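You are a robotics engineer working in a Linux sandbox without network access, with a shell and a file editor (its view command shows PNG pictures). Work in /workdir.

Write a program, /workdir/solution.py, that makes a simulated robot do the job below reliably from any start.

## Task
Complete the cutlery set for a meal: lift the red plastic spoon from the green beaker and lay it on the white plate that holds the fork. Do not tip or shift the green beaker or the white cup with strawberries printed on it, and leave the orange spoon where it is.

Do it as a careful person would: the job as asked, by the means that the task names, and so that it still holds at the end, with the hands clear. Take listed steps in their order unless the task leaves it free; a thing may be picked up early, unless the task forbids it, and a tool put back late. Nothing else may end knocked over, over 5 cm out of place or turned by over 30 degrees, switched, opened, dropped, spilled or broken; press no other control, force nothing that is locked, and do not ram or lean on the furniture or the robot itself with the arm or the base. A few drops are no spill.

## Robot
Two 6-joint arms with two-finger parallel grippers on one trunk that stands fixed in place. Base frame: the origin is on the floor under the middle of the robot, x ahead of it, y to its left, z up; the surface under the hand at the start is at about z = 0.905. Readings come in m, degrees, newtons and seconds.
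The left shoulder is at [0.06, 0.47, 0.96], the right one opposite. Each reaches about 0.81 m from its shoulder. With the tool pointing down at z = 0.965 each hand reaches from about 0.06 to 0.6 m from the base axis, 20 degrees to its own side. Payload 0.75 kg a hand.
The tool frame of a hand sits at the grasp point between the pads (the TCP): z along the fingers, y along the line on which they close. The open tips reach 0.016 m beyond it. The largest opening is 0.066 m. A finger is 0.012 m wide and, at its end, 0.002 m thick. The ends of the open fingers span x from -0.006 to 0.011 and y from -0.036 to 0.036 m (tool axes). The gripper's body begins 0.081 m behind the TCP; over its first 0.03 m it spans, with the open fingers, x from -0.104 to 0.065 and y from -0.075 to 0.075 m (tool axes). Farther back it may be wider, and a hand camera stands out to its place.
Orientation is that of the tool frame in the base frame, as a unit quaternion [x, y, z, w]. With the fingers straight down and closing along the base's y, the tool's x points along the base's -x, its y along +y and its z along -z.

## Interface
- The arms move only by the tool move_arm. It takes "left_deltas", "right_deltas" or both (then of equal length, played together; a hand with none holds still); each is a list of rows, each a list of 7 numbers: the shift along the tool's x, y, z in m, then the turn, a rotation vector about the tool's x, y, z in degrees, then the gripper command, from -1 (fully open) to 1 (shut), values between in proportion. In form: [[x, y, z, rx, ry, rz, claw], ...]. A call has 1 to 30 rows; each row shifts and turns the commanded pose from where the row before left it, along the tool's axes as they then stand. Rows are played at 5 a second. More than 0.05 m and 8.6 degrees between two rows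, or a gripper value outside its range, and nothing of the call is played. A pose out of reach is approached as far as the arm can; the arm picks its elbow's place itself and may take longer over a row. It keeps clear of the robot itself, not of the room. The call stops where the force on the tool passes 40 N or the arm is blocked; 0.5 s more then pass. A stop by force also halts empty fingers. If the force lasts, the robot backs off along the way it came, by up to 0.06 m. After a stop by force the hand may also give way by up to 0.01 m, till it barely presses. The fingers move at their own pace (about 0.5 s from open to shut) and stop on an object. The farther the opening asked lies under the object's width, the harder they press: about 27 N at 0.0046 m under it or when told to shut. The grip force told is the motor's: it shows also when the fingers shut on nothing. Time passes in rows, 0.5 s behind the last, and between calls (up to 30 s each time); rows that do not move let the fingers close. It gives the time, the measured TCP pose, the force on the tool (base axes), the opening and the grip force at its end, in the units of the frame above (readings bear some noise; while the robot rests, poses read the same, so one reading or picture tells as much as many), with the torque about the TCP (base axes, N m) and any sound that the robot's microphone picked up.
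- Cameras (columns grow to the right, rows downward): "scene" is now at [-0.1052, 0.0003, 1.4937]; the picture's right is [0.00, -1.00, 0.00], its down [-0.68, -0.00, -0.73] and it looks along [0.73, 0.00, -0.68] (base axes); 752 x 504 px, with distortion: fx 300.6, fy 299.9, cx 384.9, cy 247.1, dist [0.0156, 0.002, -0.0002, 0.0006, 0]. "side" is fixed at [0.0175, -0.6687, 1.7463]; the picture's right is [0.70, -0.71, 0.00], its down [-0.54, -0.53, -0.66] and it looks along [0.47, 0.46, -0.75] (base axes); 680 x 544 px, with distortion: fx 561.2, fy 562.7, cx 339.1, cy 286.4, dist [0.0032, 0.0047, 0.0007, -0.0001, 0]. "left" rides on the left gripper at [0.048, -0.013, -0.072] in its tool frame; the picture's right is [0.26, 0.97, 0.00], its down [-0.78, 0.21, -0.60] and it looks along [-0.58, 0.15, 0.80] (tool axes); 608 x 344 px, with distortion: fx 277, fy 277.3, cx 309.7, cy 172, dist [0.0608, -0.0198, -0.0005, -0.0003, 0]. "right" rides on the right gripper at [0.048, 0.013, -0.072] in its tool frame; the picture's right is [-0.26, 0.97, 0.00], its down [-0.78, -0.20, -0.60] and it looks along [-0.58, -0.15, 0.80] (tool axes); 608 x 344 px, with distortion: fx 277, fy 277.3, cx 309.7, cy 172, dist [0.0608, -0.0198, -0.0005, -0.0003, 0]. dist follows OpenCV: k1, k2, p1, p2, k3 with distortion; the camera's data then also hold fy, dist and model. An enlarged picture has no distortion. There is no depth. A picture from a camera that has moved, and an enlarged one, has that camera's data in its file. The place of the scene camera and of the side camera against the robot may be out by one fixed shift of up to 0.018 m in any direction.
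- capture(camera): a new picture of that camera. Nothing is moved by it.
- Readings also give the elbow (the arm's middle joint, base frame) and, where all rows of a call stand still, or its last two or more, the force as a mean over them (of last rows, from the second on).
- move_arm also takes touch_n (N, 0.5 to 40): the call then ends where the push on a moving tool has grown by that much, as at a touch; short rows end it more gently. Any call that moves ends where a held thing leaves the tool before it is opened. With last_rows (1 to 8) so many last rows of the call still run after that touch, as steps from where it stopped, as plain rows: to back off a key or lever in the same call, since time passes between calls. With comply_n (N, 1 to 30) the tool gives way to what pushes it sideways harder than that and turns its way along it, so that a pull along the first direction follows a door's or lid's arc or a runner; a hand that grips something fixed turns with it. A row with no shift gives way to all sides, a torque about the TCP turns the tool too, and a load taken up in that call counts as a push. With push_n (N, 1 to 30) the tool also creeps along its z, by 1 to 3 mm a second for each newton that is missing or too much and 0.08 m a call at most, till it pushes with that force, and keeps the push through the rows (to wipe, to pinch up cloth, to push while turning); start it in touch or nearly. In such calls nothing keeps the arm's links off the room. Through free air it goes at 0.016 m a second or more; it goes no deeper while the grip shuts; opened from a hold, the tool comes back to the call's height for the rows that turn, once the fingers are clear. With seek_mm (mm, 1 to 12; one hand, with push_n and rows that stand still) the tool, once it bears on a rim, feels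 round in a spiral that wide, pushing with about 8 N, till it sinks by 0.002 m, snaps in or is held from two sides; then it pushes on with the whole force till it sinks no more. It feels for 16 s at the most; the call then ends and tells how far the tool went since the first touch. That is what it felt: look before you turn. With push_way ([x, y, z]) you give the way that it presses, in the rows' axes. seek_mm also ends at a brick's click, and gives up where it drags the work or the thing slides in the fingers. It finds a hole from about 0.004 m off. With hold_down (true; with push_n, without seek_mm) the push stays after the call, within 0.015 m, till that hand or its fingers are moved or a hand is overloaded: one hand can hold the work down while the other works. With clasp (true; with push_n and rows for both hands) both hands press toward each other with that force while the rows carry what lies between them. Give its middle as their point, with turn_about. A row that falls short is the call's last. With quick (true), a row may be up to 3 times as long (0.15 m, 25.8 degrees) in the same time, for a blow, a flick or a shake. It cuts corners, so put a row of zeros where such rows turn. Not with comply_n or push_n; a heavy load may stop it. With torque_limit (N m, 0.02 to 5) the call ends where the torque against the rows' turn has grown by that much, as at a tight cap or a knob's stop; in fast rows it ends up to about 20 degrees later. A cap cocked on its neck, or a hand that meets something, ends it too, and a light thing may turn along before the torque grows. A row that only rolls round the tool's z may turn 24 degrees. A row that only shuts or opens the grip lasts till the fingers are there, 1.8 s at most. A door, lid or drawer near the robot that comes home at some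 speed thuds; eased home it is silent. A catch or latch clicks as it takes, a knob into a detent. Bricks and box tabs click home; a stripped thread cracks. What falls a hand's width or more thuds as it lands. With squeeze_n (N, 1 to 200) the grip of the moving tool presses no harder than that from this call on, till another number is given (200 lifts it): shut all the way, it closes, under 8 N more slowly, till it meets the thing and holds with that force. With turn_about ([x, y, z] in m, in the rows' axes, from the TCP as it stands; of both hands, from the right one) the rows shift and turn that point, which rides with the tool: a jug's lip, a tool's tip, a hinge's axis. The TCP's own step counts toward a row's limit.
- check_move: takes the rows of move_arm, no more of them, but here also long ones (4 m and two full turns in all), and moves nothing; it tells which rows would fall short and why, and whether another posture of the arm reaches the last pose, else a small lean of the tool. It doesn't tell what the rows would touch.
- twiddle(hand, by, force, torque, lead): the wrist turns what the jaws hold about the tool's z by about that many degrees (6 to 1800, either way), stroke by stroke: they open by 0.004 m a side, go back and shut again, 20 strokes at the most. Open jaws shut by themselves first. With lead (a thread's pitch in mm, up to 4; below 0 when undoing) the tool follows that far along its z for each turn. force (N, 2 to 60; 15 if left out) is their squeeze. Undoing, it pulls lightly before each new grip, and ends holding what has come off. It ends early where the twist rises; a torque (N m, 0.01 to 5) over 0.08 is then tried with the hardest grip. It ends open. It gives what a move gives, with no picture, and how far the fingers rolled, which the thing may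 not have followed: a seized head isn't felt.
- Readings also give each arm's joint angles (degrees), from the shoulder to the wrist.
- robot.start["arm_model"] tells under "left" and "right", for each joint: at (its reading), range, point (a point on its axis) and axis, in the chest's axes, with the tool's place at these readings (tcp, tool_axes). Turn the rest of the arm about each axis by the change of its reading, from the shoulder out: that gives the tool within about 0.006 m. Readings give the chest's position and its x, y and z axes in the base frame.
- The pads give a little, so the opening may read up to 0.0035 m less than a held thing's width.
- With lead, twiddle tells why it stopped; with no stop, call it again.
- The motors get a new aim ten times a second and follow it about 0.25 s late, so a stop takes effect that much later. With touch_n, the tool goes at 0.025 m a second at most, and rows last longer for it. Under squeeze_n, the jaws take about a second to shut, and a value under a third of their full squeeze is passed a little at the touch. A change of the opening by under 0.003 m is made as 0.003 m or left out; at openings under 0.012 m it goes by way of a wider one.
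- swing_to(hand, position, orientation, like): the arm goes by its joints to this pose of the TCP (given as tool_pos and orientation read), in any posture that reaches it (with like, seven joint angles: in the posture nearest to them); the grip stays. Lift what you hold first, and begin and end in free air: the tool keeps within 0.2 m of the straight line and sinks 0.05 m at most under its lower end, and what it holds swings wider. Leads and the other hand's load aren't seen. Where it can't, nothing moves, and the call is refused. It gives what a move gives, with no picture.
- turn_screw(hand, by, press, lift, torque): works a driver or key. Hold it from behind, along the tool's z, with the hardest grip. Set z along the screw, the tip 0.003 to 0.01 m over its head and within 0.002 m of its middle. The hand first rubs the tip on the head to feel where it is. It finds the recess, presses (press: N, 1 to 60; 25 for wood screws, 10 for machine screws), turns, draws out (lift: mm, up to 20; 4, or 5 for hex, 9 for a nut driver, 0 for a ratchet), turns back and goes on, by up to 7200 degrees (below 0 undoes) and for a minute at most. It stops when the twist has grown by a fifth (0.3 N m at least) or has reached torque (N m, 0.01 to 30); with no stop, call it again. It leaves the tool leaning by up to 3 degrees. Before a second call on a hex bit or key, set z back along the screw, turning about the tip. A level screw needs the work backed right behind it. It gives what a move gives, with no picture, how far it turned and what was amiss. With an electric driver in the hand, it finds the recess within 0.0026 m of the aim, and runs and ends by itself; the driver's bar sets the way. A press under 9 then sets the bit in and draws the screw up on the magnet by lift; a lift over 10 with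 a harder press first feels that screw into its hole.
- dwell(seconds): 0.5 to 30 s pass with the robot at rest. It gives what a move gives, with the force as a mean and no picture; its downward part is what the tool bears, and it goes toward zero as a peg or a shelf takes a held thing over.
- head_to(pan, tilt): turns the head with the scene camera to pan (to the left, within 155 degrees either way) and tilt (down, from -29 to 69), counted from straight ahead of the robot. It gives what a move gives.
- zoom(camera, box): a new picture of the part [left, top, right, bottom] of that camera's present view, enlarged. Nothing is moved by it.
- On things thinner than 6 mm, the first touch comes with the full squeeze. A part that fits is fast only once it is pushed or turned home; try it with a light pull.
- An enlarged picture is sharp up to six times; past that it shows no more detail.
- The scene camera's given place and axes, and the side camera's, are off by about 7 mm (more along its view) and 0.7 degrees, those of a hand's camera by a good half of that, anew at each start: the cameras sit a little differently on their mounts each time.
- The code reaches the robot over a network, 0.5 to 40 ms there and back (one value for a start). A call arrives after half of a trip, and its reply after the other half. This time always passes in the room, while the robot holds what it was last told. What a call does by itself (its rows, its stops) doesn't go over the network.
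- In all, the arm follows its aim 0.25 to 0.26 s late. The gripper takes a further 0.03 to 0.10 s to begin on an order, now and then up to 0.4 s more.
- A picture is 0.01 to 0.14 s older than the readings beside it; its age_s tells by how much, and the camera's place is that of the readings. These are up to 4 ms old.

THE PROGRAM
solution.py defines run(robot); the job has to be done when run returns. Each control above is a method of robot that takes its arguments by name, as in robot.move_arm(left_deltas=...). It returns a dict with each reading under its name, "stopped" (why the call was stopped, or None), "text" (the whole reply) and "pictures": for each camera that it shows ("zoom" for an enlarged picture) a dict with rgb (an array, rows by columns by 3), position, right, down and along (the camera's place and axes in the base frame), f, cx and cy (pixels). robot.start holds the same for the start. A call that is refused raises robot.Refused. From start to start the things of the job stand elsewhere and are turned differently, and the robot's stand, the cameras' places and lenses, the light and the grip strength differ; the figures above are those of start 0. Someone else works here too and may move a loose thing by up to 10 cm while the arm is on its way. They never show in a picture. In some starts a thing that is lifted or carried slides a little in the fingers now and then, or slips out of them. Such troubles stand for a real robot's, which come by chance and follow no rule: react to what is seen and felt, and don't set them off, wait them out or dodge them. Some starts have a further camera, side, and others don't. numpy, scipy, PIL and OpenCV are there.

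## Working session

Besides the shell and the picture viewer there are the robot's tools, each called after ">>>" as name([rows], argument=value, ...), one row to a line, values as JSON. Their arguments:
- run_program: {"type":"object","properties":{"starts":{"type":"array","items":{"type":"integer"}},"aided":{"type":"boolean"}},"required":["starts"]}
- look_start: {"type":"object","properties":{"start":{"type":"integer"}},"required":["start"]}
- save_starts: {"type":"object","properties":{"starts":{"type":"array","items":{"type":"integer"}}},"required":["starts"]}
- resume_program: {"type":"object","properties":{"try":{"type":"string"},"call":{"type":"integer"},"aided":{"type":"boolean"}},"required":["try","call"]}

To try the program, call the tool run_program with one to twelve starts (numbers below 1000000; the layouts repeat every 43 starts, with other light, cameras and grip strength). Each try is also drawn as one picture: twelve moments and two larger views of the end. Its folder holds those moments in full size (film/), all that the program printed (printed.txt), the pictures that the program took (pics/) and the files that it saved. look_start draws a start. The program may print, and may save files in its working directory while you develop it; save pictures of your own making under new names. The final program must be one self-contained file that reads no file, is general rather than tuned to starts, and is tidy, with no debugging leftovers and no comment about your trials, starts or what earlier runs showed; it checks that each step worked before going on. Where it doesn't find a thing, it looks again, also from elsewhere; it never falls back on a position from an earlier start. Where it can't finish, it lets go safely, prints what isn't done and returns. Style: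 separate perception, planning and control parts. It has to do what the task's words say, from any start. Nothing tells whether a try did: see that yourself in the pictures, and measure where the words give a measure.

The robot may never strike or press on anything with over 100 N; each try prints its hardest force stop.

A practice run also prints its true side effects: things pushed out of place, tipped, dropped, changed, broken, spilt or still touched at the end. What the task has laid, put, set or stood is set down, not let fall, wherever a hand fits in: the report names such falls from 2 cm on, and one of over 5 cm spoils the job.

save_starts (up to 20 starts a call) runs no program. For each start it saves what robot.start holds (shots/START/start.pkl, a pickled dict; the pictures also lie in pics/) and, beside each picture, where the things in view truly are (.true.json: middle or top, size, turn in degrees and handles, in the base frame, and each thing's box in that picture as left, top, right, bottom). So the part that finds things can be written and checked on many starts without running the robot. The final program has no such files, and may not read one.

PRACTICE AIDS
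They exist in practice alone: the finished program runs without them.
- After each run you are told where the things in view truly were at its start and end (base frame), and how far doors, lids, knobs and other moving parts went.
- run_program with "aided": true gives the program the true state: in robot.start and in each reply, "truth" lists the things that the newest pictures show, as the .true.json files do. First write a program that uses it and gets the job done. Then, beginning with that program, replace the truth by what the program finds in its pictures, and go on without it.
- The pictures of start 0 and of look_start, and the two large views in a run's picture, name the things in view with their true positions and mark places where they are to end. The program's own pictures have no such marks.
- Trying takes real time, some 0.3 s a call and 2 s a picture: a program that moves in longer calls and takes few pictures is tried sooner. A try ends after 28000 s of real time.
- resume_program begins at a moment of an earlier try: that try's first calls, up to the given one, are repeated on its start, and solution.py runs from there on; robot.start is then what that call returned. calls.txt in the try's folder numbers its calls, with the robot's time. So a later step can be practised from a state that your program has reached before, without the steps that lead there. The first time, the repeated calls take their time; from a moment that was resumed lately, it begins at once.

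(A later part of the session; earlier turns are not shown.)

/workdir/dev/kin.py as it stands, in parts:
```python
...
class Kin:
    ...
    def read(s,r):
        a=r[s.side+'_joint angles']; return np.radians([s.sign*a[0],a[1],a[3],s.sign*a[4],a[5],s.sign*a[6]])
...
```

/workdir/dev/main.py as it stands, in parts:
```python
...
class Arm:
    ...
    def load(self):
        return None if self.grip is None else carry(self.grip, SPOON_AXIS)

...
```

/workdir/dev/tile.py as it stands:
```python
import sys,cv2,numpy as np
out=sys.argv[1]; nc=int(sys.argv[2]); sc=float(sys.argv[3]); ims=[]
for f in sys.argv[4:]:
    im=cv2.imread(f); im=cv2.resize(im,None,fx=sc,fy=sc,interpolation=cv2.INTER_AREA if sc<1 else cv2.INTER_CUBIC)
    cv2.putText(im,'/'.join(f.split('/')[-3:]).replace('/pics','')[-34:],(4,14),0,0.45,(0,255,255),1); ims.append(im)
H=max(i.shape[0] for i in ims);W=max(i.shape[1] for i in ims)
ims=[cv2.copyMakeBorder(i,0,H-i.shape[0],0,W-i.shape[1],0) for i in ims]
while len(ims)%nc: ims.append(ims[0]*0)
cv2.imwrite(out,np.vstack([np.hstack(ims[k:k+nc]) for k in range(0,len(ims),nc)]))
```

>>> run_program(starts=[143,147,137,158,170,152,20,153,160,129], aided=true)

```text
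start 143: the program ran to its end; ended at 51 s after 40 calls; force stops 0; side effects: none; picture: runs/011_start143/film.png
truly, at the start (base frame, m): baby spoon middle [0.549, -0.067, 0.993], turned 55.0 degrees; dinner plate middle [0.56, 0.15, 0.914], turned 90.0 degrees; green beaker middle [0.519, -0.046, 0.948], turned 55.0 degrees; strawberry print pot middle [0.48, -0.212, 0.955], turned -162.0 degrees; used green bowl middle [0.29, -0.86, 0.936], turned 130.0 degrees; fork middle [0.524, 0.198, 0.919], turned 89.0 degrees; blender speed dial middle [0.22, -0.997, 0.99], turned to 0.0 degrees (shut 0.0, open 120.0); dishwasher power button middle [0.162, -0.74, 0.771], slid to -0.0 (shut 0.0, open 0.002); dishwasher program dial middle [0.102, -0.731, 0.777], turned to 0.0 degrees (shut 0.0, open 240.0); used side plate middle [0.04, -0.9, 0.914], turned 130.0 degrees; baby spoon middle [0.471, -0.185, 0.977], turned -162.0 degrees; blender middle [0.22, -1.09, 0.98], turned -180.0 degrees; batter jug middle [0.757, -0.65, 0.965], turned -100.0 degrees
truly, at the end (base frame, m): baby spoon middle [0.558, 0.142, 0.913], turned 90.0 degrees; dinner plate middle [0.56, 0.15, 0.914], turned 90.0 degrees; green beaker middle [0.519, -0.046, 0.948], turned 55.0 degrees; strawberry print pot middle [0.48, -0.212, 0.955], turned -162.0 degrees; baby spoon middle [0.471, -0.185, 0.977], turned -162.0 degrees; fork middle [0.524, 0.198, 0.919], turned 89.0 degrees; used green bowl middle [0.29, -0.86, 0.936], turned 130.0 degrees
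truly, parts that move: blender speed dial turns from 0 (shut) to 120 (open) degrees: 0 at the start, 0 to 0 on the way, 0 at the end; dishwasher power button slides from 0 (shut) to 2 (open) mm: -0 at the start, -0 to -0 on the way, -0 at the end; dishwasher program dial turns from 0 (shut) to 240 (open) degrees: 0 at the start, 0 to 0 on the way, 0 at the end; thermometer power button slides from 0 (shut) to 3 (open) mm: -0 at the start, -0 to -0 on the way, -0 at the end; top end bench drawer slides from 0 (shut) to 380 (open) mm: 0 at the start, 0 to 0 on the way, 0 at the end; dial turns from 0 (shut) to 355 (open) degrees: 0 at the start, 0 to 0 on the way, 0 at the end
The red spoon lies on the plate.

start 147: the program ran to its end; ended at 50 s after 41 calls; force stops 0; side effects: none; picture: runs/011_start147/film.png
truly, at the start (base frame, m): baby spoon middle [0.591, -0.031, 0.993], turned 129.0 degrees; dinner plate middle [0.56, 0.2, 0.914], turned 90.0 degrees; green beaker middle [0.562, -0.055, 0.948], turned 129.0 degrees; strawberry print pot middle [0.564, -0.282, 0.955], turned 27.0 degrees; used green bowl middle [0.29, -0.81, 0.936], turned 130.0 degrees; blender speed dial middle [0.22, -0.947, 0.99], turned to 0.0 degrees (shut 0.0, open 120.0); fork middle [0.524, 0.248, 0.919], turned 89.0 degrees; used side plate middle [0.04, -0.85, 0.914], turned 130.0 degrees; blender middle [0.22, -1.04, 0.98], turned -180.0 degrees; dishwasher program dial middle [0.102, -0.681, 0.777], turned to 0.0 degrees (shut 0.0, open 240.0); batter jug middle [0.757, -0.6, 0.965], turned -100.0 degrees; measuring jug middle [0.743, -0.82, 0.975], turned 150.0 degrees
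truly, at the end (base frame, m): baby spoon middle [0.555, 0.17, 0.914], turned 83.0 degrees; dinner plate middle [0.56, 0.2, 0.914], turned 90.0 degrees; green beaker middle [0.562, -0.055, 0.948], turned 129.0 degrees; strawberry print pot middle [0.564, -0.282, 0.955], turned 27.0 degrees; baby spoon middle [0.577, -0.307, 0.977], turned 27.0 degrees; used green bowl middle [0.29, -0.81, 0.936], turned 130.0 degrees; fork middle [0.524, 0.248, 0.919], turned 89.0 degrees; dishwasher program dial middle [0.102, -0.681, 0.777], turned to 0.0 degrees (shut 0.0, open 240.0)
truly, parts that move: blender speed dial turns from 0 (shut) to 120 (open) degrees: 0 at the start, 0 to 0 on the way, 0 at the end; dishwasher program dial turns from 0 (shut) to 240 (open) degrees: 0 at the start, 0 to 0 on the way, 0 at the end; thermometer power button slides from 0 (shut) to 3 (open) mm: -0 at the start, -0 to -0 on the way, -0 at the end; dial turns from 0 (shut) to 355 (open) degrees: 0 at the start, 0 to 0 on the way, 0 at the end; top end bench drawer slides from 0 (shut) to 380 (open) mm: 0 at the start, 0 to 0 on the way, 0 at the end
The red spoon lies on the plate.

start 137: the program ran to its end; ended at 59 s after 46 calls; force stops 0; side effects: none; picture: runs/011_start137/film.png
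truly, at the start (base frame, m): baby spoon middle [0.583, -0.012, 0.993], turned -53.0 degrees; dinner plate middle [0.61, 0.25, 0.914], turned 90.0 degrees; green beaker middle [0.613, 0.01, 0.948], turned -53.0 degrees; strawberry print pot middle [0.549, -0.109, 0.955], turned 175.0 degrees; used green bowl middle [0.34, -0.76, 0.936], turned 130.0 degrees; blender speed dial middle [0.27, -0.897, 0.99], turned to 0.0 degrees (shut 0.0, open 120.0); fork middle [0.574, 0.298, 0.919], turned 89.0 degrees; blender jug middle [0.245, -0.99, 1.158], turned -180.0 degrees; dishwasher power button middle [0.212, -0.64, 0.771], slid to -0.0 (shut 0.0, open 0.002); used side plate middle [0.09, -0.8, 0.914], turned 130.0 degrees; blender middle [0.27, -0.99, 0.98], turned -180.0 degrees; baby spoon middle [0.551, -0.081, 0.977], turned 175.0 degrees
truly, at the end (base frame, m): baby spoon middle [0.616, 0.216, 0.914], turned -83.0 degrees; dinner plate middle [0.61, 0.25, 0.914], turned 90.0 degrees; green beaker middle [0.613, 0.01, 0.948], turned -53.0 degrees; strawberry print pot middle [0.549, -0.109, 0.955], turned 175.0 degrees; used green bowl middle [0.34, -0.76, 0.936], turned 130.0 degrees; dishwasher power button middle [0.212, -0.64, 0.771], slid to -0.0 (shut 0.0, open 0.002); fork middle [0.574, 0.298, 0.919], turned 89.0 degrees; used side plate middle [0.09, -0.8, 0.914], turned 130.0 degrees
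truly, parts that move: blender speed dial turns from 0 (shut) to 120 (open) degrees: 0 at the start, 0 to 0 on the way, 0 at the end; dishwasher power button slides from 0 (shut) to 2 (open) mm: -0 at the start, -0 to -0 on the way, -0 at the end; thermometer power button slides from 0 (shut) to 3 (open) mm: -0 at the start, -0 to -0 on the way, -0 at the end; top end bench drawer slides from 0 (shut) to 380 (open) mm: 0 at the start, 0 to 0 on the way, 0 at the end; dial turns from 0 (shut) to 355 (open) degrees: 0 at the start, 0 to 0 on the way, 0 at the end
The red spoon lies on the plate.

start 158: the program ran to its end; ended at 54 s after 41 calls; force stops 0; side effects: none; picture: runs/011_start158/film.png
truly, at the start (base frame, m): baby spoon middle [0.513, -0.046, 0.993], turned 129.0 degrees; dinner plate middle [0.56, 0.2, 0.914], turned 90.0 degrees; green beaker middle [0.484, -0.07, 0.948], turned 129.0 degrees; strawberry print pot middle [0.618, -0.135, 0.955], turned 84.0 degrees; used green bowl middle [0.29, -0.81, 0.936], turned 130.0 degrees; blender speed dial middle [0.22, -0.947, 0.99], turned to 0.0 degrees (shut 0.0, open 120.0); fork middle [0.524, 0.248, 0.919], turned 89.0 degrees; dishwasher power button middle [0.162, -0.69, 0.771], slid to -0.0 (shut 0.0, open 0.002); used side plate middle [0.04, -0.85, 0.914], turned 130.0 degrees; blender middle [0.22, -1.04, 0.98], turned -180.0 degrees; dishwasher program dial middle [0.102, -0.681, 0.777], turned to 0.0 degrees (shut 0.0, open 240.0); batter jug middle [0.757, -0.6, 0.965], turned -100.0 degrees; measuring jug middle [0.743, -0.82, 0.975], turned 150.0 degrees
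truly, at the end (base frame, m): baby spoon middle [0.562, 0.195, 0.912], turned 78.0 degrees; dinner plate middle [0.56, 0.2, 0.914], turned 90.0 degrees; green beaker middle [0.484, -0.07, 0.948], turned 129.0 degrees; strawberry print pot middle [0.618, -0.135, 0.955], turned 84.0 degrees; used green bowl middle [0.29, -0.81, 0.936], turned 130.0 degrees; fork middle [0.524, 0.248, 0.919], turned 89.0 degrees; dishwasher power button middle [0.162, -0.69, 0.771], slid to -0.0 (shut 0.0, open 0.002); dishwasher program dial middle [0.102, -0.681, 0.777], turned to 0.0 degrees (shut 0.0, open 240.0)
truly, parts that move: blender speed dial turns from 0 (shut) to 120 (open) degrees: 0 at the start, 0 to 0 on the way, 0 at the end; dishwasher power button slides from 0 (shut) to 2 (open) mm: -0 at the start, -0 to -0 on the way, -0 at the end; dishwasher program dial turns from 0 (shut) to 240 (open) degrees: 0 at the start, 0 to 0 on the way, 0 at the end; thermometer power button slides from 0 (shut) to 3 (open) mm: -0 at the start, -0 to -0 on the way, -0 at the end; top end bench drawer slides from 0 (shut) to 380 (open) mm: 0 at the start, 0 to 0 on the way, 0 at the end; dial turns from 0 (shut) to 355 (open) degrees: 0 at the start, 0 to 0 on the way, 0 at the end
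The red spoon lies on the plate.

start 170: the program ran to its end; ended at 128 s after 101 calls; force stops 19, the hardest at 40 N; side effects: baby spoon was dropped, not set down; picture: runs/011_start170/film.png
truly, at the start (base frame, m): baby spoon middle [0.587, -0.124, 0.993], turned 43.0 degrees; dinner plate middle [0.61, 0.2, 0.914], turned 90.0 degrees; green beaker middle [0.562, -0.097, 0.948], turned 43.0 degrees; strawberry print pot middle [0.582, -0.266, 0.955], turned 105.0 degrees; used green bowl middle [0.34, -0.81, 0.936], turned 130.0 degrees; fork middle [0.574, 0.248, 0.919], turned 89.0 degrees; blender speed dial middle [0.27, -0.947, 0.99], turned to 0.0 degrees (shut 0.0, open 120.0); used side plate middle [0.09, -0.85, 0.914], turned 130.0 degrees; dishwasher power button middle [0.212, -0.69, 0.771], slid to -0.0 (shut 0.0, open 0.002); dishwasher program dial middle [0.152, -0.681, 0.777], turned to 0.0 degrees (shut 0.0, open 240.0); blender jug middle [0.245, -1.04, 1.158], turned -180.0 degrees; blender middle [0.27, -1.04, 0.98], turned -180.0 degrees
truly, at the end (base frame, m): baby spoon middle [0.626, 0.085, 0.927], turned -43.0 degrees; dinner plate middle [0.61, 0.2, 0.914], turned 90.0 degrees; green beaker middle [0.562, -0.097, 0.948], turned 43.0 degrees; strawberry print pot middle [0.582, -0.266, 0.955], turned 105.0 degrees; used green bowl middle [0.34, -0.81, 0.936], turned 130.0 degrees; fork middle [0.574, 0.248, 0.919], turned 89.0 degrees; dishwasher power button middle [0.212, -0.69, 0.771], slid to -0.0 (shut 0.0, open 0.002); baby spoon middle [0.609, -0.258, 0.977], turned 105.0 degrees; dishwasher program dial middle [0.152, -0.681, 0.777], turned to 0.0 degrees (shut 0.0, open 240.0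)
truly, parts that move: blender speed dial turns from 0 (shut) to 120 (open) degrees: 0 at the start, 0 to 0 on the way, 0 at the end; dishwasher power button slides from 0 (shut) to 2 (open) mm: -0 at the start, -0 to -0 on the way, -0 at the end; dishwasher program dial turns from 0 (shut) to 240 (open) degrees: 0 at the start, 0 to 0 on the way, 0 at the end; inner bench cabinet drawer slides from 0 (shut) to 380 (open) mm: 0 at the start, 0 to 0 on the way, 0 at the end; thermometer power button slides from 0 (shut) to 3 (open) mm: -0 at the start, -0 to -0 on the way, -0 at the end; top end bench drawer slides from 0 (shut) to 380 (open) mm: 0 at the start, 0 to 0 on the way, 0 at the end; dial turns from 0 (shut) to 355 (open) degrees: 0 at the start, 0 to 0 on the way, 0 at the end
stopped in row 5 (right hand): the force on the tool passed its limit at 40 N (the readings are from after the stop) (hand on the other arm); the commanded pose is now the measured one
Setback: the right arm does not get through
The right arm was stopped: stopped in row 5 (right hand): the force on the tool passed its limit at 40 N (the readings are from after the stop) (hand on the other arm); the commanded pose is now the measured one
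The right arm was stopped: stopped in row 5 (right hand): the force on the tool passed its limit at 40 N (the readings are from after the stop) (hand on the other arm); the commanded pose is now the measured one
The right arm was stopped: stopped in row 4 (right hand): the force on the tool passed its limit at 40 N (the readings are from after the stop) (hand on the other arm); the commanded pose is now the measured one
The right arm was stopped: stopped in row 5 (right hand): the force on the tool passed its limit at 40 N (the readings are from after the stop) (hand on the other arm); the commanded pose is now the measured one
The right arm was stopped: stopped in row 5 (right hand): the force on the tool passed its limit at 40 N (the readings are from after the stop) (hand on the other arm); the commanded pose is now the measured one
Setback: the right arm does not get through
The right arm was stopped: stopped in row 4 (right hand): the force on the tool passed its limit at 40 N (the readings are from after the stop) (hand on the other arm); the commanded pose is now the measured one
The right arm was stopped: stopped in row 4 (right hand): the force on the tool passed its limit at 40 N (the readings are from after the stop) (hand on the other arm); the commanded pose is now the measured one
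The right arm was stopped: stopped in row 4 (right hand): the force on the tool passed its limit at 40 N (the readings are from after the stop) (hand on the other arm); the commanded pose is now the measured one
The right arm was stopped: stopped in row 5 (right hand): the force on the tool passed its limit at 40 N (the readings are from after the stop); the commanded pose is now the measured one
Setback: the left hand does not hold the spoon
Setback: no hand can reach the red spoon safely
Setback: no hand can reach the red spoon safely
Setback: no hand can reach the red spoon safely
Setback: no hand can reach the red spoon safely
Setback: no hand can reach the red spoon safely
Not done: the red spoon has not been laid on the plate.

start 152: the program ran to its end; ended at 92 s after 67 calls; force stops 0; side effects: none; picture: runs/011_start152/film.png
truly, at the start (base frame, m): baby spoon middle [0.623, -0.047, 0.993], turned -2.0 degrees; dinner plate middle [0.56, 0.2, 0.914], turned 90.0 degrees; green beaker middle [0.624, -0.01, 0.948], turned -2.0 degrees; strawberry print pot middle [0.483, -0.194, 0.955], turned -98.0 degrees; baby spoon middle [0.455, -0.19, 0.977], turned -98.0 degrees; fork middle [0.524, 0.248, 0.919], turned 89.0 degrees
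truly, at the end (base frame, m): baby spoon middle [0.57, 0.191, 0.913], turned 97.0 degrees; dinner plate middle [0.561, 0.198, 0.914], turned 90.0 degrees; green beaker middle [0.624, -0.01, 0.948], turned -2.0 degrees; strawberry print pot middle [0.483, -0.194, 0.955], turned -98.0 degrees; baby spoon middle [0.455, -0.19, 0.977], turned -98.0 degrees; used green bowl middle [0.29, -0.81, 0.936], turned 130.0 degrees; fork middle [0.525, 0.246, 0.919], turned 89.0 degrees; dishwasher power button middle [0.162, -0.69, 0.771], slid to -0.0 (shut 0.0, open 0.002); dishwasher program dial middle [0.102, -0.681, 0.777], turned to 0.0 degrees (shut 0.0, open 240.0)
truly, parts that move: dishwasher power button slides from 0 (shut) to 2 (open) mm: -0 at the start, -0 to -0 on the way, -0 at the end; inner bench cabinet drawer slides from 0 (shut) to 380 (open) mm: 0 at the start, 0 to 0 on the way, 0 at the end; thermometer power button slides from 0 (shut) to 3 (open) mm: -0 at the start, -0 to -0 on the way, -0 at the end; top end bench drawer slides from 0 (shut) to 380 (open) mm: 0 at the start, 0 to 0 on the way, 0 at the end; dial turns from 0 (shut) to 355 (open) degrees: 0 at the start, 0 to 0 on the way, 0 at the end; dishwasher program dial turns from 0 (shut) to 240 (open) degrees: 0 at the start, 0 to 0 on the way, 0 at the end
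The red spoon lies on the plate.

start 20: the program ran to its end; ended at 81 s after 59 calls; force stops 0; side effects: none; picture: runs/011_start20/film.png
truly, at the start (base frame, m): baby spoon middle [0.726, -0.131, 0.993], turned 116.0 degrees; dinner plate middle [0.61, 0.05, 0.914], turned 90.0 degrees; green beaker middle [0.693, -0.148, 0.948], turned 116.0 degrees; strawberry print pot middle [0.653, -0.36, 0.955], turned -55.0 degrees; fork middle [0.574, 0.098, 0.919], turned 89.0 degrees
truly, at the end (base frame, m): baby spoon middle [0.616, 0.041, 0.913], turned -89.0 degrees; dinner plate middle [0.61, 0.05, 0.914], turned 90.0 degrees; green beaker middle [0.693, -0.148, 0.948], turned 116.0 degrees; strawberry print pot middle [0.653, -0.36, 0.955], turned -55.0 degrees; baby spoon middle [0.63, -0.376, 0.977], turned -55.0 degrees
truly, parts that move: inner bench cabinet drawer slides from 0 (shut) to 380 (open) mm: 0 at the start, 0 to 0 on the way, 0 at the end; thermometer power button slides from 0 (shut) to 3 (open) mm: -0 at the start, -0 to -0 on the way, -0 at the end; top end bench drawer slides from 0 (shut) to 380 (open) mm: 0 at the start, 0 to 0 on the way, 0 at the end; dial turns from 0 (shut) to 355 (open) degrees: 0 at the start, 0 to 0 on the way, 0 at the end; label maker print button slides from 0 (shut) to 3 (open) mm: -0 at the start, -0 to -0 on the way, -0 at the end
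The red spoon lies on the plate.

start 153: the program ran to its end; ended at 82 s after 64 calls; force stops 0; side effects: none; picture: runs/011_start153/film.png
truly, at the start (base frame, m): baby spoon middle [0.655, -0.064, 0.993], turned 147.0 degrees; dinner plate middle [0.56, 0.15, 0.914], turned 90.0 degrees; green beaker middle [0.635, -0.095, 0.948], turned 147.0 degrees; strawberry print pot middle [0.506, -0.343, 0.955], turned -138.0 degrees; fork middle [0.524, 0.198, 0.919], turned 89.0 degrees; baby spoon middle [0.487, -0.322, 0.977], turned -138.0 degrees
truly, at the end (base frame, m): baby spoon middle [0.562, 0.135, 0.913], turned -95.0 degrees; dinner plate middle [0.56, 0.147, 0.914], turned 92.0 degrees; green beaker middle [0.635, -0.095, 0.948], turned 148.0 degrees; strawberry print pot middle [0.506, -0.343, 0.955], turned -138.0 degrees; baby spoon middle [0.487, -0.322, 0.977], turned -138.0 degrees; fork middle [0.523, 0.195, 0.919], turned 90.0 degrees; used green bowl middle [0.29, -0.86, 0.936], turned 130.0 degrees
truly, parts that move: inner bench cabinet drawer slides from 0 (shut) to 380 (open) mm: 0 at the start, 0 to 0 on the way, 0 at the end; thermometer power button slides from 0 (shut) to 3 (open) mm: -0 at the start, -0 to -0 on the way, -0 at the end; top end bench drawer slides from 0 (shut) to 380 (open) mm: 0 at the start, 0 to 0 on the way, 0 at the end; dial turns from 0 (shut) to 355 (open) degrees: 0 at the start, 0 to 0 on the way, 0 at the end; label maker print button slides from 0 (shut) to 3 (open) mm: -0 at the start, -0 to -0 on the way, -0 at the end
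The red spoon lies on the plate.

start 160: the program ran to its end; ended at 87 s after 69 calls; force stops 0; side effects: none; picture: runs/011_start160/film.png
truly, at the start (base frame, m): baby spoon middle [0.645, -0.051, 0.993], turned 107.0 degrees; dinner plate middle [0.56, 0.15, 0.914], turned 90.0 degrees; green beaker middle [0.61, -0.062, 0.948], turned 107.0 degrees; strawberry print pot middle [0.474, -0.332, 0.955], turned -179.0 degrees; used green bowl middle [0.29, -0.86, 0.936], turned 130.0 degrees; blender speed dial middle [0.22, -0.997, 0.99], turned to 0.0 degrees (shut 0.0, open 120.0); fork middle [0.524, 0.198, 0.919], turned 89.0 degrees; dishwasher power button middle [0.162, -0.74, 0.771], slid to -0.0 (shut 0.0, open 0.002); dishwasher program dial middle [0.102, -0.731, 0.777], turned to 0.0 degrees (shut 0.0, open 240.0); used side plate middle [0.04, -0.9, 0.914], turned 130.0 degrees; blender jug middle [0.195, -1.09, 1.158], turned -180.0 degrees; blender middle [0.22, -1.09, 0.98], turned -180.0 degrees; baby spoon middle [0.474, -0.304, 0.977], turned -179.0 degrees; batter jug middle [0.757, -0.65, 0.965], turned -100.0 degrees
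truly, at the end (base frame, m): baby spoon middle [0.558, 0.13, 0.913], turned -90.0 degrees; dinner plate middle [0.56, 0.15, 0.914], turned 90.0 degrees; green beaker middle [0.609, -0.062, 0.948], turned 106.0 degrees; strawberry print pot middle [0.474, -0.332, 0.955], turned -179.0 degrees; baby spoon middle [0.474, -0.304, 0.977], turned -179.0 degrees; fork middle [0.524, 0.198, 0.919], turned 89.0 degrees; used green bowl middle [0.29, -0.86, 0.936], turned 130.0 degrees
truly, parts that move: blender speed dial turns from 0 (shut) to 120 (open) degrees: 0 at the start, 0 to 0 on the way, 0 at the end; dishwasher power button slides from 0 (shut) to 2 (open) mm: -0 at the start, -0 to -0 on the way, -0 at the end; dishwasher program dial turns from 0 (shut) to 240 (open) degrees: 0 at the start, 0 to 0 on the way, 0 at the end; thermometer power button slides from 0 (shut) to 3 (open) mm: -0 at the start, -0 to -0 on the way, -0 at the end; top end bench drawer slides from 0 (shut) to 380 (open) mm: 0 at the start, 0 to 0 on the way, 0 at the end; dial turns from 0 (shut) to 355 (open) degrees: 0 at the start, 0 to 0 on the way, 0 at the end
The red spoon lies on the plate.

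start 129: the program ran to its end; ended at 106 s after 73 calls; force stops 0; side effects: none; picture: runs/011_start129/film.png
truly, at the start (base frame, m): baby spoon middle [0.542, -0.078, 0.993], turned 100.0 degrees; dinner plate middle [0.61, 0.2, 0.914], turned 90.0 degrees; green beaker middle [0.506, -0.084, 0.948], turned 100.0 degrees; strawberry print pot middle [0.587, -0.281, 0.955], turned -137.0 degrees; used green bowl middle [0.34, -0.81, 0.936], turned 130.0 degrees; dishwasher power button middle [0.212, -0.69, 0.771], slid to -0.0 (shut 0.0, open 0.002); used side plate middle [0.09, -0.85, 0.914], turned 130.0 degrees; fork middle [0.574, 0.248, 0.919], turned 89.0 degrees; dishwasher program dial middle [0.152, -0.681, 0.777], turned to 0.0 degrees (shut 0.0, open 240.0)
truly, at the end (base frame, m): baby spoon middle [0.611, 0.183, 0.913], turned -92.0 degrees; dinner plate middle [0.61, 0.198, 0.914], turned 91.0 degrees; green beaker middle [0.506, -0.084, 0.948], turned 100.0 degrees; strawberry print pot middle [0.587, -0.281, 0.955], turned -137.0 degrees; used green bowl middle [0.34, -0.81, 0.936], turned 130.0 degrees; baby spoon middle [0.568, -0.26, 0.977], turned -137.0 degrees; dishwasher power button middle [0.212, -0.69, 0.771], slid to -0.0 (shut 0.0, open 0.002); dishwasher program dial middle [0.152, -0.681, 0.777], turned to 0.0 degrees (shut 0.0, open 240.0); fork middle [0.573, 0.246, 0.919], turned 90.0 degrees
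truly, parts that move: dishwasher power button slides from 0 (shut) to 2 (open) mm: -0 at the start, -0 to -0 on the way, -0 at the end; dishwasher program dial turns from 0 (shut) to 240 (open) degrees: 0 at the start, 0 to 0 on the way, 0 at the end; inner bench cabinet drawer slides from 0 (shut) to 380 (open) mm: 0 at the start, 0 to 0 on the way, 0 at the end; thermometer power button slides from 0 (shut) to 3 (open) mm: -0 at the start, -0 to -0 on the way, -0 at the end; top end bench drawer slides from 0 (shut) to 380 (open) mm: 0 at the start, 0 to 0 on the way, 0 at the end; dial turns from 0 (shut) to 355 (open) degrees: 0 at the start, 0 to 0 on the way, 0 at the end
Setback: the left hand does not see the spoon where it should be
The red spoon lies on the plate.
```

```bash
cd /workdir && grep -v " fit" runs/011_start170/notes.txt | cut -c1-190 | awk '!/STOP/ || n++<4' | head -50; for i in 147 137 158 152; do grep truth runs/011_start$i/notes.txt | grep -o "'tilt': [0-9.]*" | tr '\n' ' '; done; echo; grep -v settle runs/011_start129/notes.txt | sed -n 9,30p | cut -c1-150
```

```text
[5 5s] survey rim spoon[ 606.7 -139.4  993. ] beaker[ 581.2 -111.4] cup[ 597.5 -282.3] plate[643.3 192.5]
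[7 12s] TAKE right x20 roll-48 lean-12 flip0 skew0 cam [ 1.2 -0.6 -2. ]
[10 17s] settle r q[ 33.  21.  83.  -8.  27. -93.] miss[ 0.6  1.1 -1.3] lag[-0.1 -2.4 -1.1  0.2 -0.   0. ]
[13 20s] settle r q[ 34.  24.  81. -14.  26. -86.] miss[-0.1  0.7 -0.8] lag[ 0.  -0.3 -0.1  0.6 -0.  -0.5]
[16 23s] settle r q[ 34.  27.  78. -15.  26. -85.] miss[-0.  -0.1 -0.9] lag[-0.2 -0.3 -1.   0.4 -0.2 -0.6]
[17 23s] settle r q[ 34.  27.  78. -15.  26. -85.] miss[ 0.1 -0.1 -1.5] lag[-0.2 -0.3 -1.   0.4 -0.2 -0.6]
[19 26s] shut r opening 2.5 force 33.0
[21 28s] check_grip r opening 2.2 pinch[21.2  3.1  1.4] roll88 lean-0 skew-2
[22 35s] settle r q[  45.   60.   29.   42.   18. -169.] miss[-1.2  1.8 -0.3] lag[-0.1 -0.8 -0.   1.  -0.3 -0.7]
[23 35s] check_grip r opening 2.2 pinch[21.3  3.8  1.3] roll86 lean-7 skew-1
[25 39s] TAKE left x60 roll0 lean0 flip1 skew0 cam [-1.2  0.6 -2. ]
[27 43s] settle l q[-27.  39.  35. -18.  69.  -8.] miss[-0.7  1.3 -0.6] lag[-0.1 -0.2 -1.3  0.1 -0.  -0.3]
[29 44s] settle l q[-28.  43.  31. -18.  69.  -8.] miss[ 0.3 -0.8  0.6] lag[-0.1 -0.5 -0.5  0.2 -0.4 -0. ]
[31 46s] settle l q[-28.  46.  29. -18.  68.  -9.] miss[0.3 0.2 0.7] lag[-0.1 -0.1 -1.4  0.1  0.2 -0.2]
[33 47s] settle l q[-28.  47.  28. -17.  69.  -9.] miss[ 1.1 -0.2 -1.5] lag[-0.1 -0.5 -0.8 -0.1  0.  -0.1]
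[35 49s] shut l opening 13.7 force 33.5
[36 49s] check_grip l opening 13.7 pinch[59.2  0.1 -1.3] roll1 lean-1 skew-0
[38 56s] STOP move_arm stopped in row 19 (left hand): the held thing left the tool; the commanded pose is now the measured one time_s: 55.8
left_tool_pos: [0.6194, 0.103, 1.0435]
left_orientation: [0.148, 0.928, -0.243, 0.241]
left_contact_force: [-19.8, 10.6, -9.7]
left_moment: [-0.21, -0.31, 0.08]
left_opening: 0.0
left_finger_force: 26.0
left_joint angles: [28.4, 47.5, 0.0, 27.6, 17.6, 68.8, 9.2]
left_elbow: [0.2899, 0.3
[38 56s] SOUND heard: thud
[40 59s] STOP move_arm stopped in row 7 (right hand): the force on the tool passed its limit at 40 N (the readings are from after the stop); the commanded pose is now the measured one time_s
left_tool_pos: [0.6199, 0.1035, 1.0453]
left_orientation: [0.145, 0.928, -0.245, 0.242]
left_contact_force: [-20.6, 10.4, -9.3]
left_moment: [-0.19, -0.35, 0.08]
left_opening: 0.0
left_finger_force: 25.9
left_joint angles: [28.4, 47.4, 0.0, 27.4, 17.7, 68.9, 9.6]
left_elbow: [0.2899, 0.
[41 59s] REFUSED swing_to it found no way there; nothing moved
[42 60s] STOP move_arm stopped in row 4 (right hand): the force on the tool passed its limit at 40 N (the readings are from after the stop) (hand on the other arm); the commanded pose is now
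left_tool_pos: [0.6197, 0.1035, 1.0456]
left_orientation: [0.142, 0.928, -0.247, 0.241]
left_contact_force: [-23.1, 12.2, -11.0]
left_moment: [-0.21, -0.28, 0.08]
left_opening: 0.0
left_finger_force: 26.0
left_joint angles: [28.3, 47.4, 0.0, 27.4, 17.8, 68.9, 9.9]
left_elbow: [0.2899, 0
[44 63s] STOP move_arm stopped in row 6 (right hand): the force on the tool passed its limit at 40 N (the readings are from after the stop) (hand on the other arm); the commanded pose is now
left_tool_pos: [0.6193, 0.103, 1.0466]
left_orientation: [0.139, 0.928, -0.249, 0.239]
left_contact_force: [-22.8, 11.6, -11.9]
'tilt': 7 'tilt': 66 'tilt': 7 'tilt': 0 'tilt': 1 'tilt': 66 
[25 32s]   fit06 r40 q [100.] [45] d [ 0.6 -0.4 -0.4] [ 0.1 -0.3 -0. ]
[25 32s] check_grip r opening 10.8 pinch[20.6  0.4  0.7] roll-0 lean-42 skew0
[28 43s]   fit07 r40 q [100.] [38] d [-1.1  1.1  0.9] [-0.3  1.8  0.3]
[28 43s] check_grip r opening 10.6 pinch[19.6 -0.7 -0.7] roll1 lean-44 skew-0
[30 49s]   fit08 r99 q [50.] [56] d [ 1.6  1.4 -3.8] [-0.7  0.1 -0.5]
[33 57s]   fit09 r40 q [84.] [38] d [ 0.  -0.   0.2] [ 0.1 -0.8 -0.1]
[33 57s] check_grip r opening 10.6 pinch[20.1 -0.7 -0.9] roll1 lean-43 skew-0
[35 63s]   fit10 r99 q [89.] [62] d [-1.7 -2.4 -5.3] [-1.3 -0.8 -4.1]
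[35 63s] TAKE left x60 roll0 lean27 flip0 skew0 cam [-0. -0. -2.]
[38 66s]   fit11 r45 q [93.] [46] d [-3.4 -3.2 -1.4] [0.3 0.1 0.2]
[40 67s]   fit12 r27 q [82.] [45] d [-1.4 -1.9 -0.6] [0.1 0.2 0. ]
[42 69s]   fit13 r21 q [90.] [48] d [ 0.3 -0.8 -0.1] [0.  0.  0.1]
[44 72s] shut l opening 13.7 force 33.0
[45 72s]   fit14 r40 q [84.] [19] d [ 0.3 -0.2  0.7] [-0.   0.5  0. ]
[45 72s] check_grip l opening 13.7 pinch[59.8  0.1 -0.7] roll1 lean27 skew-0
[50 82s]   fit15 r40 q [100.] [28] d [ 0.6 -0.7  2.7] [-0.2 -0.7 -0. ]
[50 82s]   fit16 r40 q [100.] [28] d [ 0.3 -0.6  2.2] [-0.2 -1.2 -0.1]
[50 82s] check_grip l opening 13.7 pinch[57.5  0.7 -2.7] roll0 lean28 skew0
[52 85s]   fit17 r40 q [100.] [27] d [-0.1 -0.1 -0.2] [-0.1  0.  -0.1]
[52 85s] check_grip l opening 13.7 pinch[57.5  0.8 -2.5] roll1 lean28 skew0
[55 85s]   fit18 r99 q [100.] [55] d [-13.    1.7   5.4] [-1.8 -3.1  1.6]
[66 95s] touch_down l True read z 0.9262 corrected [569.3 195.6 927.2]
```

View /workdir/runs/011_start170/film.png

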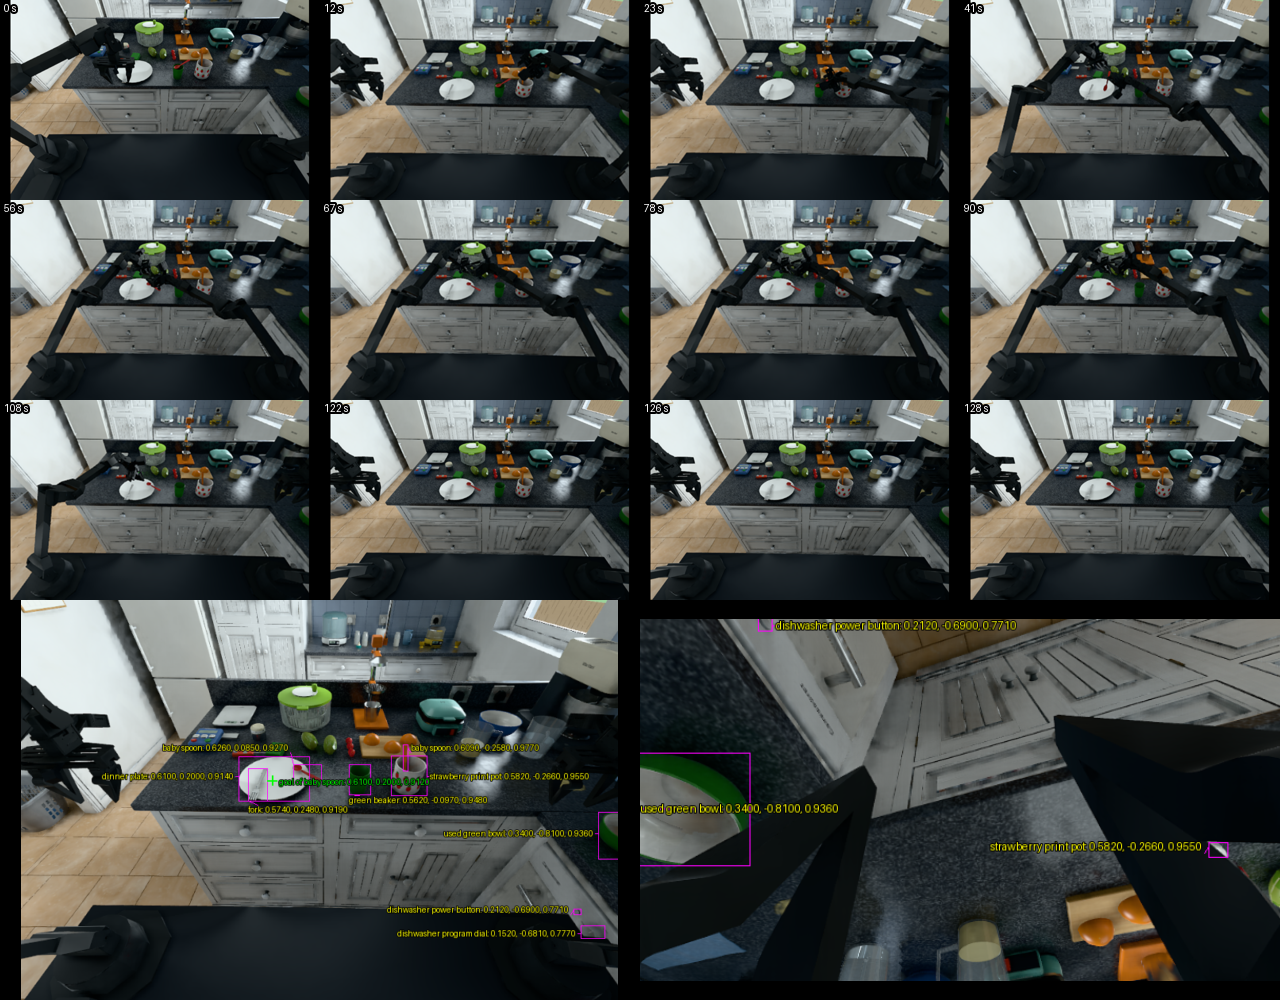

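```bash
cd /workdir && cat > dev/t7.py <<'E'
import sys,pickle,numpy as np
np.set_printoptions(suppress=True,precision=1,linewidth=200)
for d in sys.argv[1:]:
    s,L=pickle.load(open(d+'/log.pkl','rb')); last={}; print(d)
    for n,(c,k,r) in enumerate(L,1):
        for t in r.get('truth',[]):
            nm=t['name']
            if nm in('dinner plate','green beaker','strawberry print pot'):
                v=np.r_[np.array(t['centre'])*1000,t['yaw']]
                if nm in last and np.abs(v-last[nm]).max()>.5:
                    rows=k.get('left_deltas') or k.get('right_deltas') or [[0]*7]
                    print('  ',n,c,list(k)[:1],len(rows),'claw',round(rows[0][6],2),nm,v-last[nm])
                last[nm]=v
E
python3 - <<'E'
import pickle,numpy as np
s,L=pickle.load(open('/workdir/runs/011_start170/log.pkl','rb'))
for n in (37,38): c,k,r=L[n-1]; print(n,np.sum(k['right_deltas'],0).round(3),len(k['right_deltas']),r['right_joint angles'])
print([j['range'] for j in s['arm_model']['right']['joints']] if 'joints' in s['arm_model']['right'] else s['arm_model']['right'])
E
python3 dev/t7.py runs/011_start{152,153,160,129,143,20}; grep -v "settle\|fit" runs/011_start153/notes.txt | cut -c1-120 | head -20
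```

```text
37 [ 0.     0.     0.     0.     0.     0.    -0.091] 3 [45.3, 60.2, 0.0, 29.0, 41.9, 17.8, -169.4]
38 [ 7.00000e-03 -1.20000e-02 -2.10000e-02  7.82000e-01  1.50000e-01
  2.19431e+02 -9.09000e-01] 30 [45.0, 55.7, 0.0, 36.4, 52.8, 16.2, -48.9]
{'at': [-38.37, -15.0, 0.0, 93.77, -0.01, 102.78, -38.39], 'range': [[-175.0, 175.0], [-104.0, 70.0], [0.0, 0.0], [2.0, 178.0], [-175.0, 175.0], [-105.0, 126.0], [-175.0, 175.0]], 'point': [[0.06, -0.47, -0.0481], [0.06, -0.47, 0.0], [0.06, -0.47, 0.0], [0.0442, -0.4575, 0.3052], [0.198, -0.5793, 0.3441], [0.2749, -0.6402, 0.3636], [0.2727, -0.6384, 0.2589]], 'axis': [[0.0, 0.0, 1.0], [0.6207, 0.784, 0.0], [0.0, 0.0, 0.0], [0.6207, 0.784, 0.0], [0.769, -0.6088, 0.1947], [0.6207, 0.784, -0.0001], [-0.0213, 0.0167, -0.9996]], 'slides': [False, False, False, False, False, False, False], 'tcp': [0.2708, -0.6368, 0.1639], 'tool_axes': [[-0.9998, 0.0003, 0.0205], [0.0007, 0.9999, 0.0167], [-0.0205, 0.0167, -0.9997]]}
runs/011_start152
   61 move_arm ['left_deltas'] 3 claw 0.28 dinner plate [ 1. -2.  0.  0.]
runs/011_start153
   17 move_arm ['right_deltas'] 3 claw 1.0 green beaker [0. 0. 0. 1.]
   58 move_arm ['left_deltas'] 3 claw 0.09 dinner plate [ 0. -3.  0.  2.]
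runs/011_start160
   19 move_arm ['right_deltas'] 2 claw -0.21 green beaker [ 0.  1.  0. -1.]
   21 move_arm ['right_deltas'] 2 claw -0.21 green beaker [ 0. -1.  0.  0.]
   22 move_arm ['right_deltas'] 2 claw -0.21 green beaker [-1.  0.  0.  0.]
runs/011_start129
   67 move_arm ['left_deltas'] 3 claw 0.1 dinner plate [ 0. -2.  0.  1.]
runs/011_start143
runs/011_start20
[5 5s] survey rim spoon[653.3 -50.7 993. ] beaker[631.6 -81.2] cup[ 497.4 -329.7] plate[561.9 170.3]
[7 13s] TAKE right x-40 roll0 lean-51 flip1 skew0 cam [0.6 1.8 6. ]
[17 24s] shut r opening 24.1 force 32.6
[19 26s] check_grip r opening 24.1 pinch[-42.3  -0.    4.4] roll0 lean-51 skew-0
[21 31s] check_grip r opening 24.1 pinch[-44.1   0.4   4.3] roll5 lean-51 skew0
[23 35s] TAKE left x60 roll0 lean18 flip0 skew0 cam [ 0.6 -1.2 -2. ]
[35 48s] shut l opening 13.6 force 32.9
[36 48s] check_grip l opening 13.6 pinch[62.4 -0.  -0.9] roll-2 lean18 skew-0
[41 57s] check_grip l opening 13.6 pinch[61.5  0.3 -1.6] roll-2 lean17 skew1
[43 61s] check_grip l opening 13.6 pinch[62.2  0.7 -2.4] roll-3 lean18 skew0
[57 72s] touch_down l True read z 0.9297 corrected [489.8 155.1 927.6]
[59 75s] lay done
[64 82s] survey plate spoon[561.2 151.6 913.3] beaker[631.2 -81.2] cup[ 497.4 -329.7] plate[560.5 166.9]
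[64 82s] truth {'name': 'baby spoon', 'centre': [0.562, 0.135, 0.913], 'size': [0.026, 0.147, 0.006], 'yaw': -95.0, 'til
[64 82s] truth {'name': 'baby spoon', 'centre': [0.487, -0.322, 0.977], 'size': [0.026, 0.147, 0.006], 'yaw': -138.0, 't
[64 82s] END
```

```bash
cd /workdir && sed -n 2,14p runs/011_start160/notes.txt | cut -c1-170; python3 dev/tile.py dev/m2.png 2 1 runs/011_start160/fit0{3,4}.jpg runs/011_start129/fit{08,10}.jpg; python3 - <<'E'
import pickle,numpy as np
s,L=pickle.load(open('/workdir/runs/011_start160/log.pkl','rb'))
for n in range(12,26):
    c,k,r=L[n-1]
    if c=='move_arm': print(n,r['right_tool_pos'],r['right_joint angles'],[ (t['centre'],t['yaw'],t['tilt']) for t in r['truth'] if t['name']=='baby spoon' and t['tilt']<30])
E
```

```text
[7 13s]   fit01 r99 q [100.  83.] [124, 76] d [-4.7  1.   1.2] [ 1.1 -2.1 -5. ]
[7 13s] TAKE right x-40 roll0 lean-48 flip1 skew0 cam [ 2.4 -2.4 -8. ]
[9 16s] settle r q[ 42.  36.  52. -23.  51.  38.] miss[-2.   1.2  1.3] lag[-0.3 -0.2 -0.6 -0.6 -0.8  0.3]
[10 16s]   fit02 r45 q [96. 70.] [128, 37] d [ 3.6  1.8 -1.3] [ 0.4  0.4 -0.8]
[13 19s] settle r q[ 41.  39.  52. -22.  48.  39.] miss[ 0.3 -0.4 -0.9] lag[ 0.3 -2.5 -0.5 -0.7 -0.3  0.4]
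[14 19s]   fit03 r27 q [82. 80.] [122, 41] d [ 1.1  1.2 -0.5] [-0.   0.3 -0.1]
[19 26s] settle r q[ 41.  41.  52. -23.  46.  40.] miss[ 0.4 -0.8 -3.3] lag[-0.1 -2.7 -0.  -0.1 -0.4  0.2]
[20 26s]   fit04 r21 q [62. 82.] [86, 34] d [-0.1  1.3 -0.6] [-0.4  0.2 -0.4]
[22 28s] settle r q[ 41.  40.  52. -24.  46.  41.] miss[-0.2  0.4  0.8] lag[ 0.2 -2.8 -0.7 -0.4 -0.1  0.3]
[24 31s] shut r opening 24.6 force 23.7
[26 33s]   fit05 r40 q [70.] [61] d [-0.1  0.1 -1. ] [-0.5 -0.3 -0.6]
[26 33s]   fit06 r40 q [70.] [61] d [-0.1  0.1 -1. ] [-0.5 -0.3 -0.6]
[26 33s] check_grip r opening 24.6 pinch[-42.4   0.4   5.7] roll3 lean-48 skew-1
12 [0.5988, -0.0736, 1.0109] [41.2, 38.9, 0.0, 52.3, -22.5, 47.6, 39.4] [([0.645, -0.051, 0.993], 107.0, 0)]
13 [0.5978, -0.0731, 1.015] [41.3, 38.9, 0.0, 51.5, -22.2, 48.5, 38.9] [([0.645, -0.051, 0.993], 107.0, 0)]
15 [0.6039, -0.0723, 1.0029] [41.1, 40.1, 0.0, 51.8, -23.4, 46.6, 40.1] [([0.645, -0.051, 0.993], 107.0, 0)]
16 [0.6038, -0.0704, 1.0] [41.1, 40.4, 0.0, 51.9, -22.9, 46.1, 40.3] [([0.645, -0.051, 0.993], 107.0, 0)]
17 [0.6051, -0.0703, 0.9991] [41.1, 40.7, 0.0, 51.7, -23.3, 46.0, 40.3] [([0.645, -0.051, 0.993], 107.0, 0)]
18 [0.6044, -0.0717, 0.9975] [41.1, 40.7, 0.0, 51.7, -23.2, 46.6, 39.8] [([0.645, -0.051, 0.993], 107.0, 0)]
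19 [0.6045, -0.0708, 0.9974] [41.0, 40.6, 0.0, 51.9, -23.1, 46.1, 40.0] [([0.645, -0.052, 0.993], 106.0, 0)]
21 [0.6055, -0.0732, 0.997] [41.0, 40.5, 0.0, 52.3, -24.2, 45.9, 41.3] [([0.645, -0.052, 0.993], 106.0, 0)]
22 [0.6051, -0.071, 1.0017] [41.0, 40.2, 0.0, 52.2, -23.5, 45.7, 40.8] [([0.645, -0.051, 0.993], 106.0, 0)]
23 [0.6049, -0.0711, 1.0027] [41.1, 40.1, 0.0, 52.1, -23.8, 45.7, 41.1] [([0.645, -0.051, 0.994], 106.0, 0)]
24 [0.6042, -0.0719, 1.0033] [41.1, 40.1, 0.0, 52.0, -23.8, 46.2, 41.1] [([0.644, -0.052, 0.995], 106.0, 0)]
25 [0.5978, -0.0777, 1.0796] [41.1, 33.4, 0.0, 52.4, -23.9, 45.5, 41.2] [([0.638, -0.057, 1.076], 106.0, 7)]
```

View /workdir/dev/m2.png

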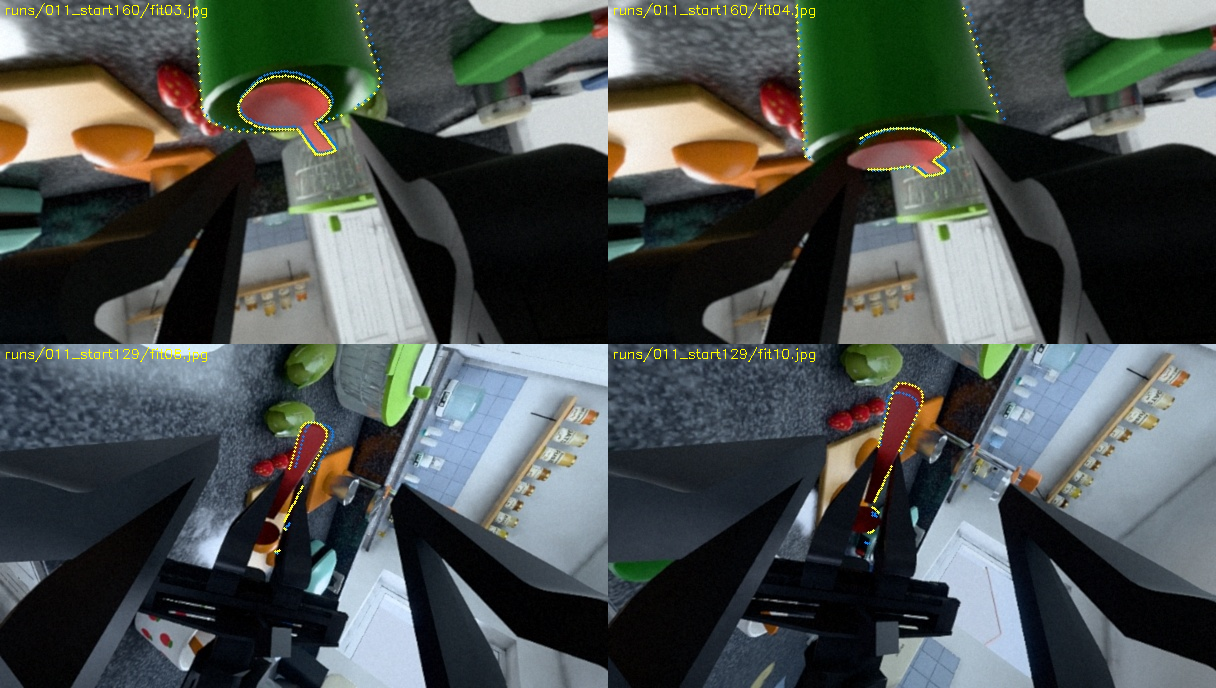

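```bash
cd /workdir && python3 - <<'E'
import glob,re,numpy as np
np.set_printoptions(suppress=True,precision=1,linewidth=200)
M=[];Lg=[];Q={}
for f in glob.glob('runs/01[01]*/notes.txt'):
    L=open(f).read().split('\n')
    for a,b in zip(L,L[1:]):
        m=re.search(r'settle . q\[(.*?)\] miss\[(.*?)\] lag\[(.*?)\]',a)
        if m:
            Lg.append(np.r_[np.array(m[1].split(),float),np.array(m[3].split(),float)])
            if 'r21' in b or 'shut' in b: M.append(np.r_[np.array(m[2].split(),float),'shut' in b])
        m=re.search(r'fit\d+ r(\d+) q \[(.*?)\] \[(.*?)\]',a)
        if m:
            q=np.array(m[2].split(),float); n=np.array(m[3].split(','),float); Q.setdefault((m[1],len(q)),[]).append(q@n/max(n.sum(),20))
M=np.array(M);Lg=np.array(Lg)
for k in (0,1): print(np.percentile(M[M[:,3]==k,:3],[0,10,50,90,100],axis=0).T)
print(np.percentile(Lg[:,6:],[2,10,30,50,70,90,98],axis=0).T)
for k in sorted(Q): print(k,np.sort(Q[k])[:10].round())
E
```

```text
[[-1.4 -0.6  0.1  0.5  0.7]
 [-0.8 -0.6 -0.1  0.8  1.1]
 [-4.4 -3.  -0.5  0.6  0.9]]
[[-1.5 -0.4  0.2  1.1  1.2]
 [-1.5 -0.7 -0.1  1.1  1.5]
 [-1.5 -1.4 -0.3  1.1  1.8]]
[[-0.4 -0.2 -0.1 -0.1  0.1  0.2  0.4]
 [-3.2 -2.6 -0.6 -0.5 -0.3 -0.1  0.2]
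 [-1.5 -1.2 -0.8 -0.6 -0.2  0.3  0.7]
 [-0.9 -0.6 -0.4 -0.1  0.1  0.4  0.6]
 [-0.8 -0.7 -0.5 -0.2  0.   0.3  0.4]
 [-0.7 -0.5 -0.1  0.1  0.3  0.5  0.9]]
('21', 1) [ 79.  83.  87.  90.  90.  91.  93.  97.  98. 100.]
('21', 2) [46. 54. 57. 59. 68. 70. 73. 79. 81. 83.]
('27', 1) [ 75.  78.  82.  89.  91.  92.  93.  96.  97. 100.]
('27', 2) [58. 68. 72. 73. 74. 78. 81. 82. 86. 88.]
('40', 1) [ 0.  0.  0.  0.  0.  0.  0.  4. 35. 41.]
('45', 1) [ 61.  78.  82.  92.  93.  93.  96. 100. 100. 100.]
('45', 2) [62. 66. 75. 82. 84. 85. 87. 90. 95. 96.]
('99', 1) [45. 50. 75. 81. 89. 94. 94. 94. 94. 95.]
('99', 2) [81. 85. 85. 86. 93. 94. 95. 97. 97. 97.]
```

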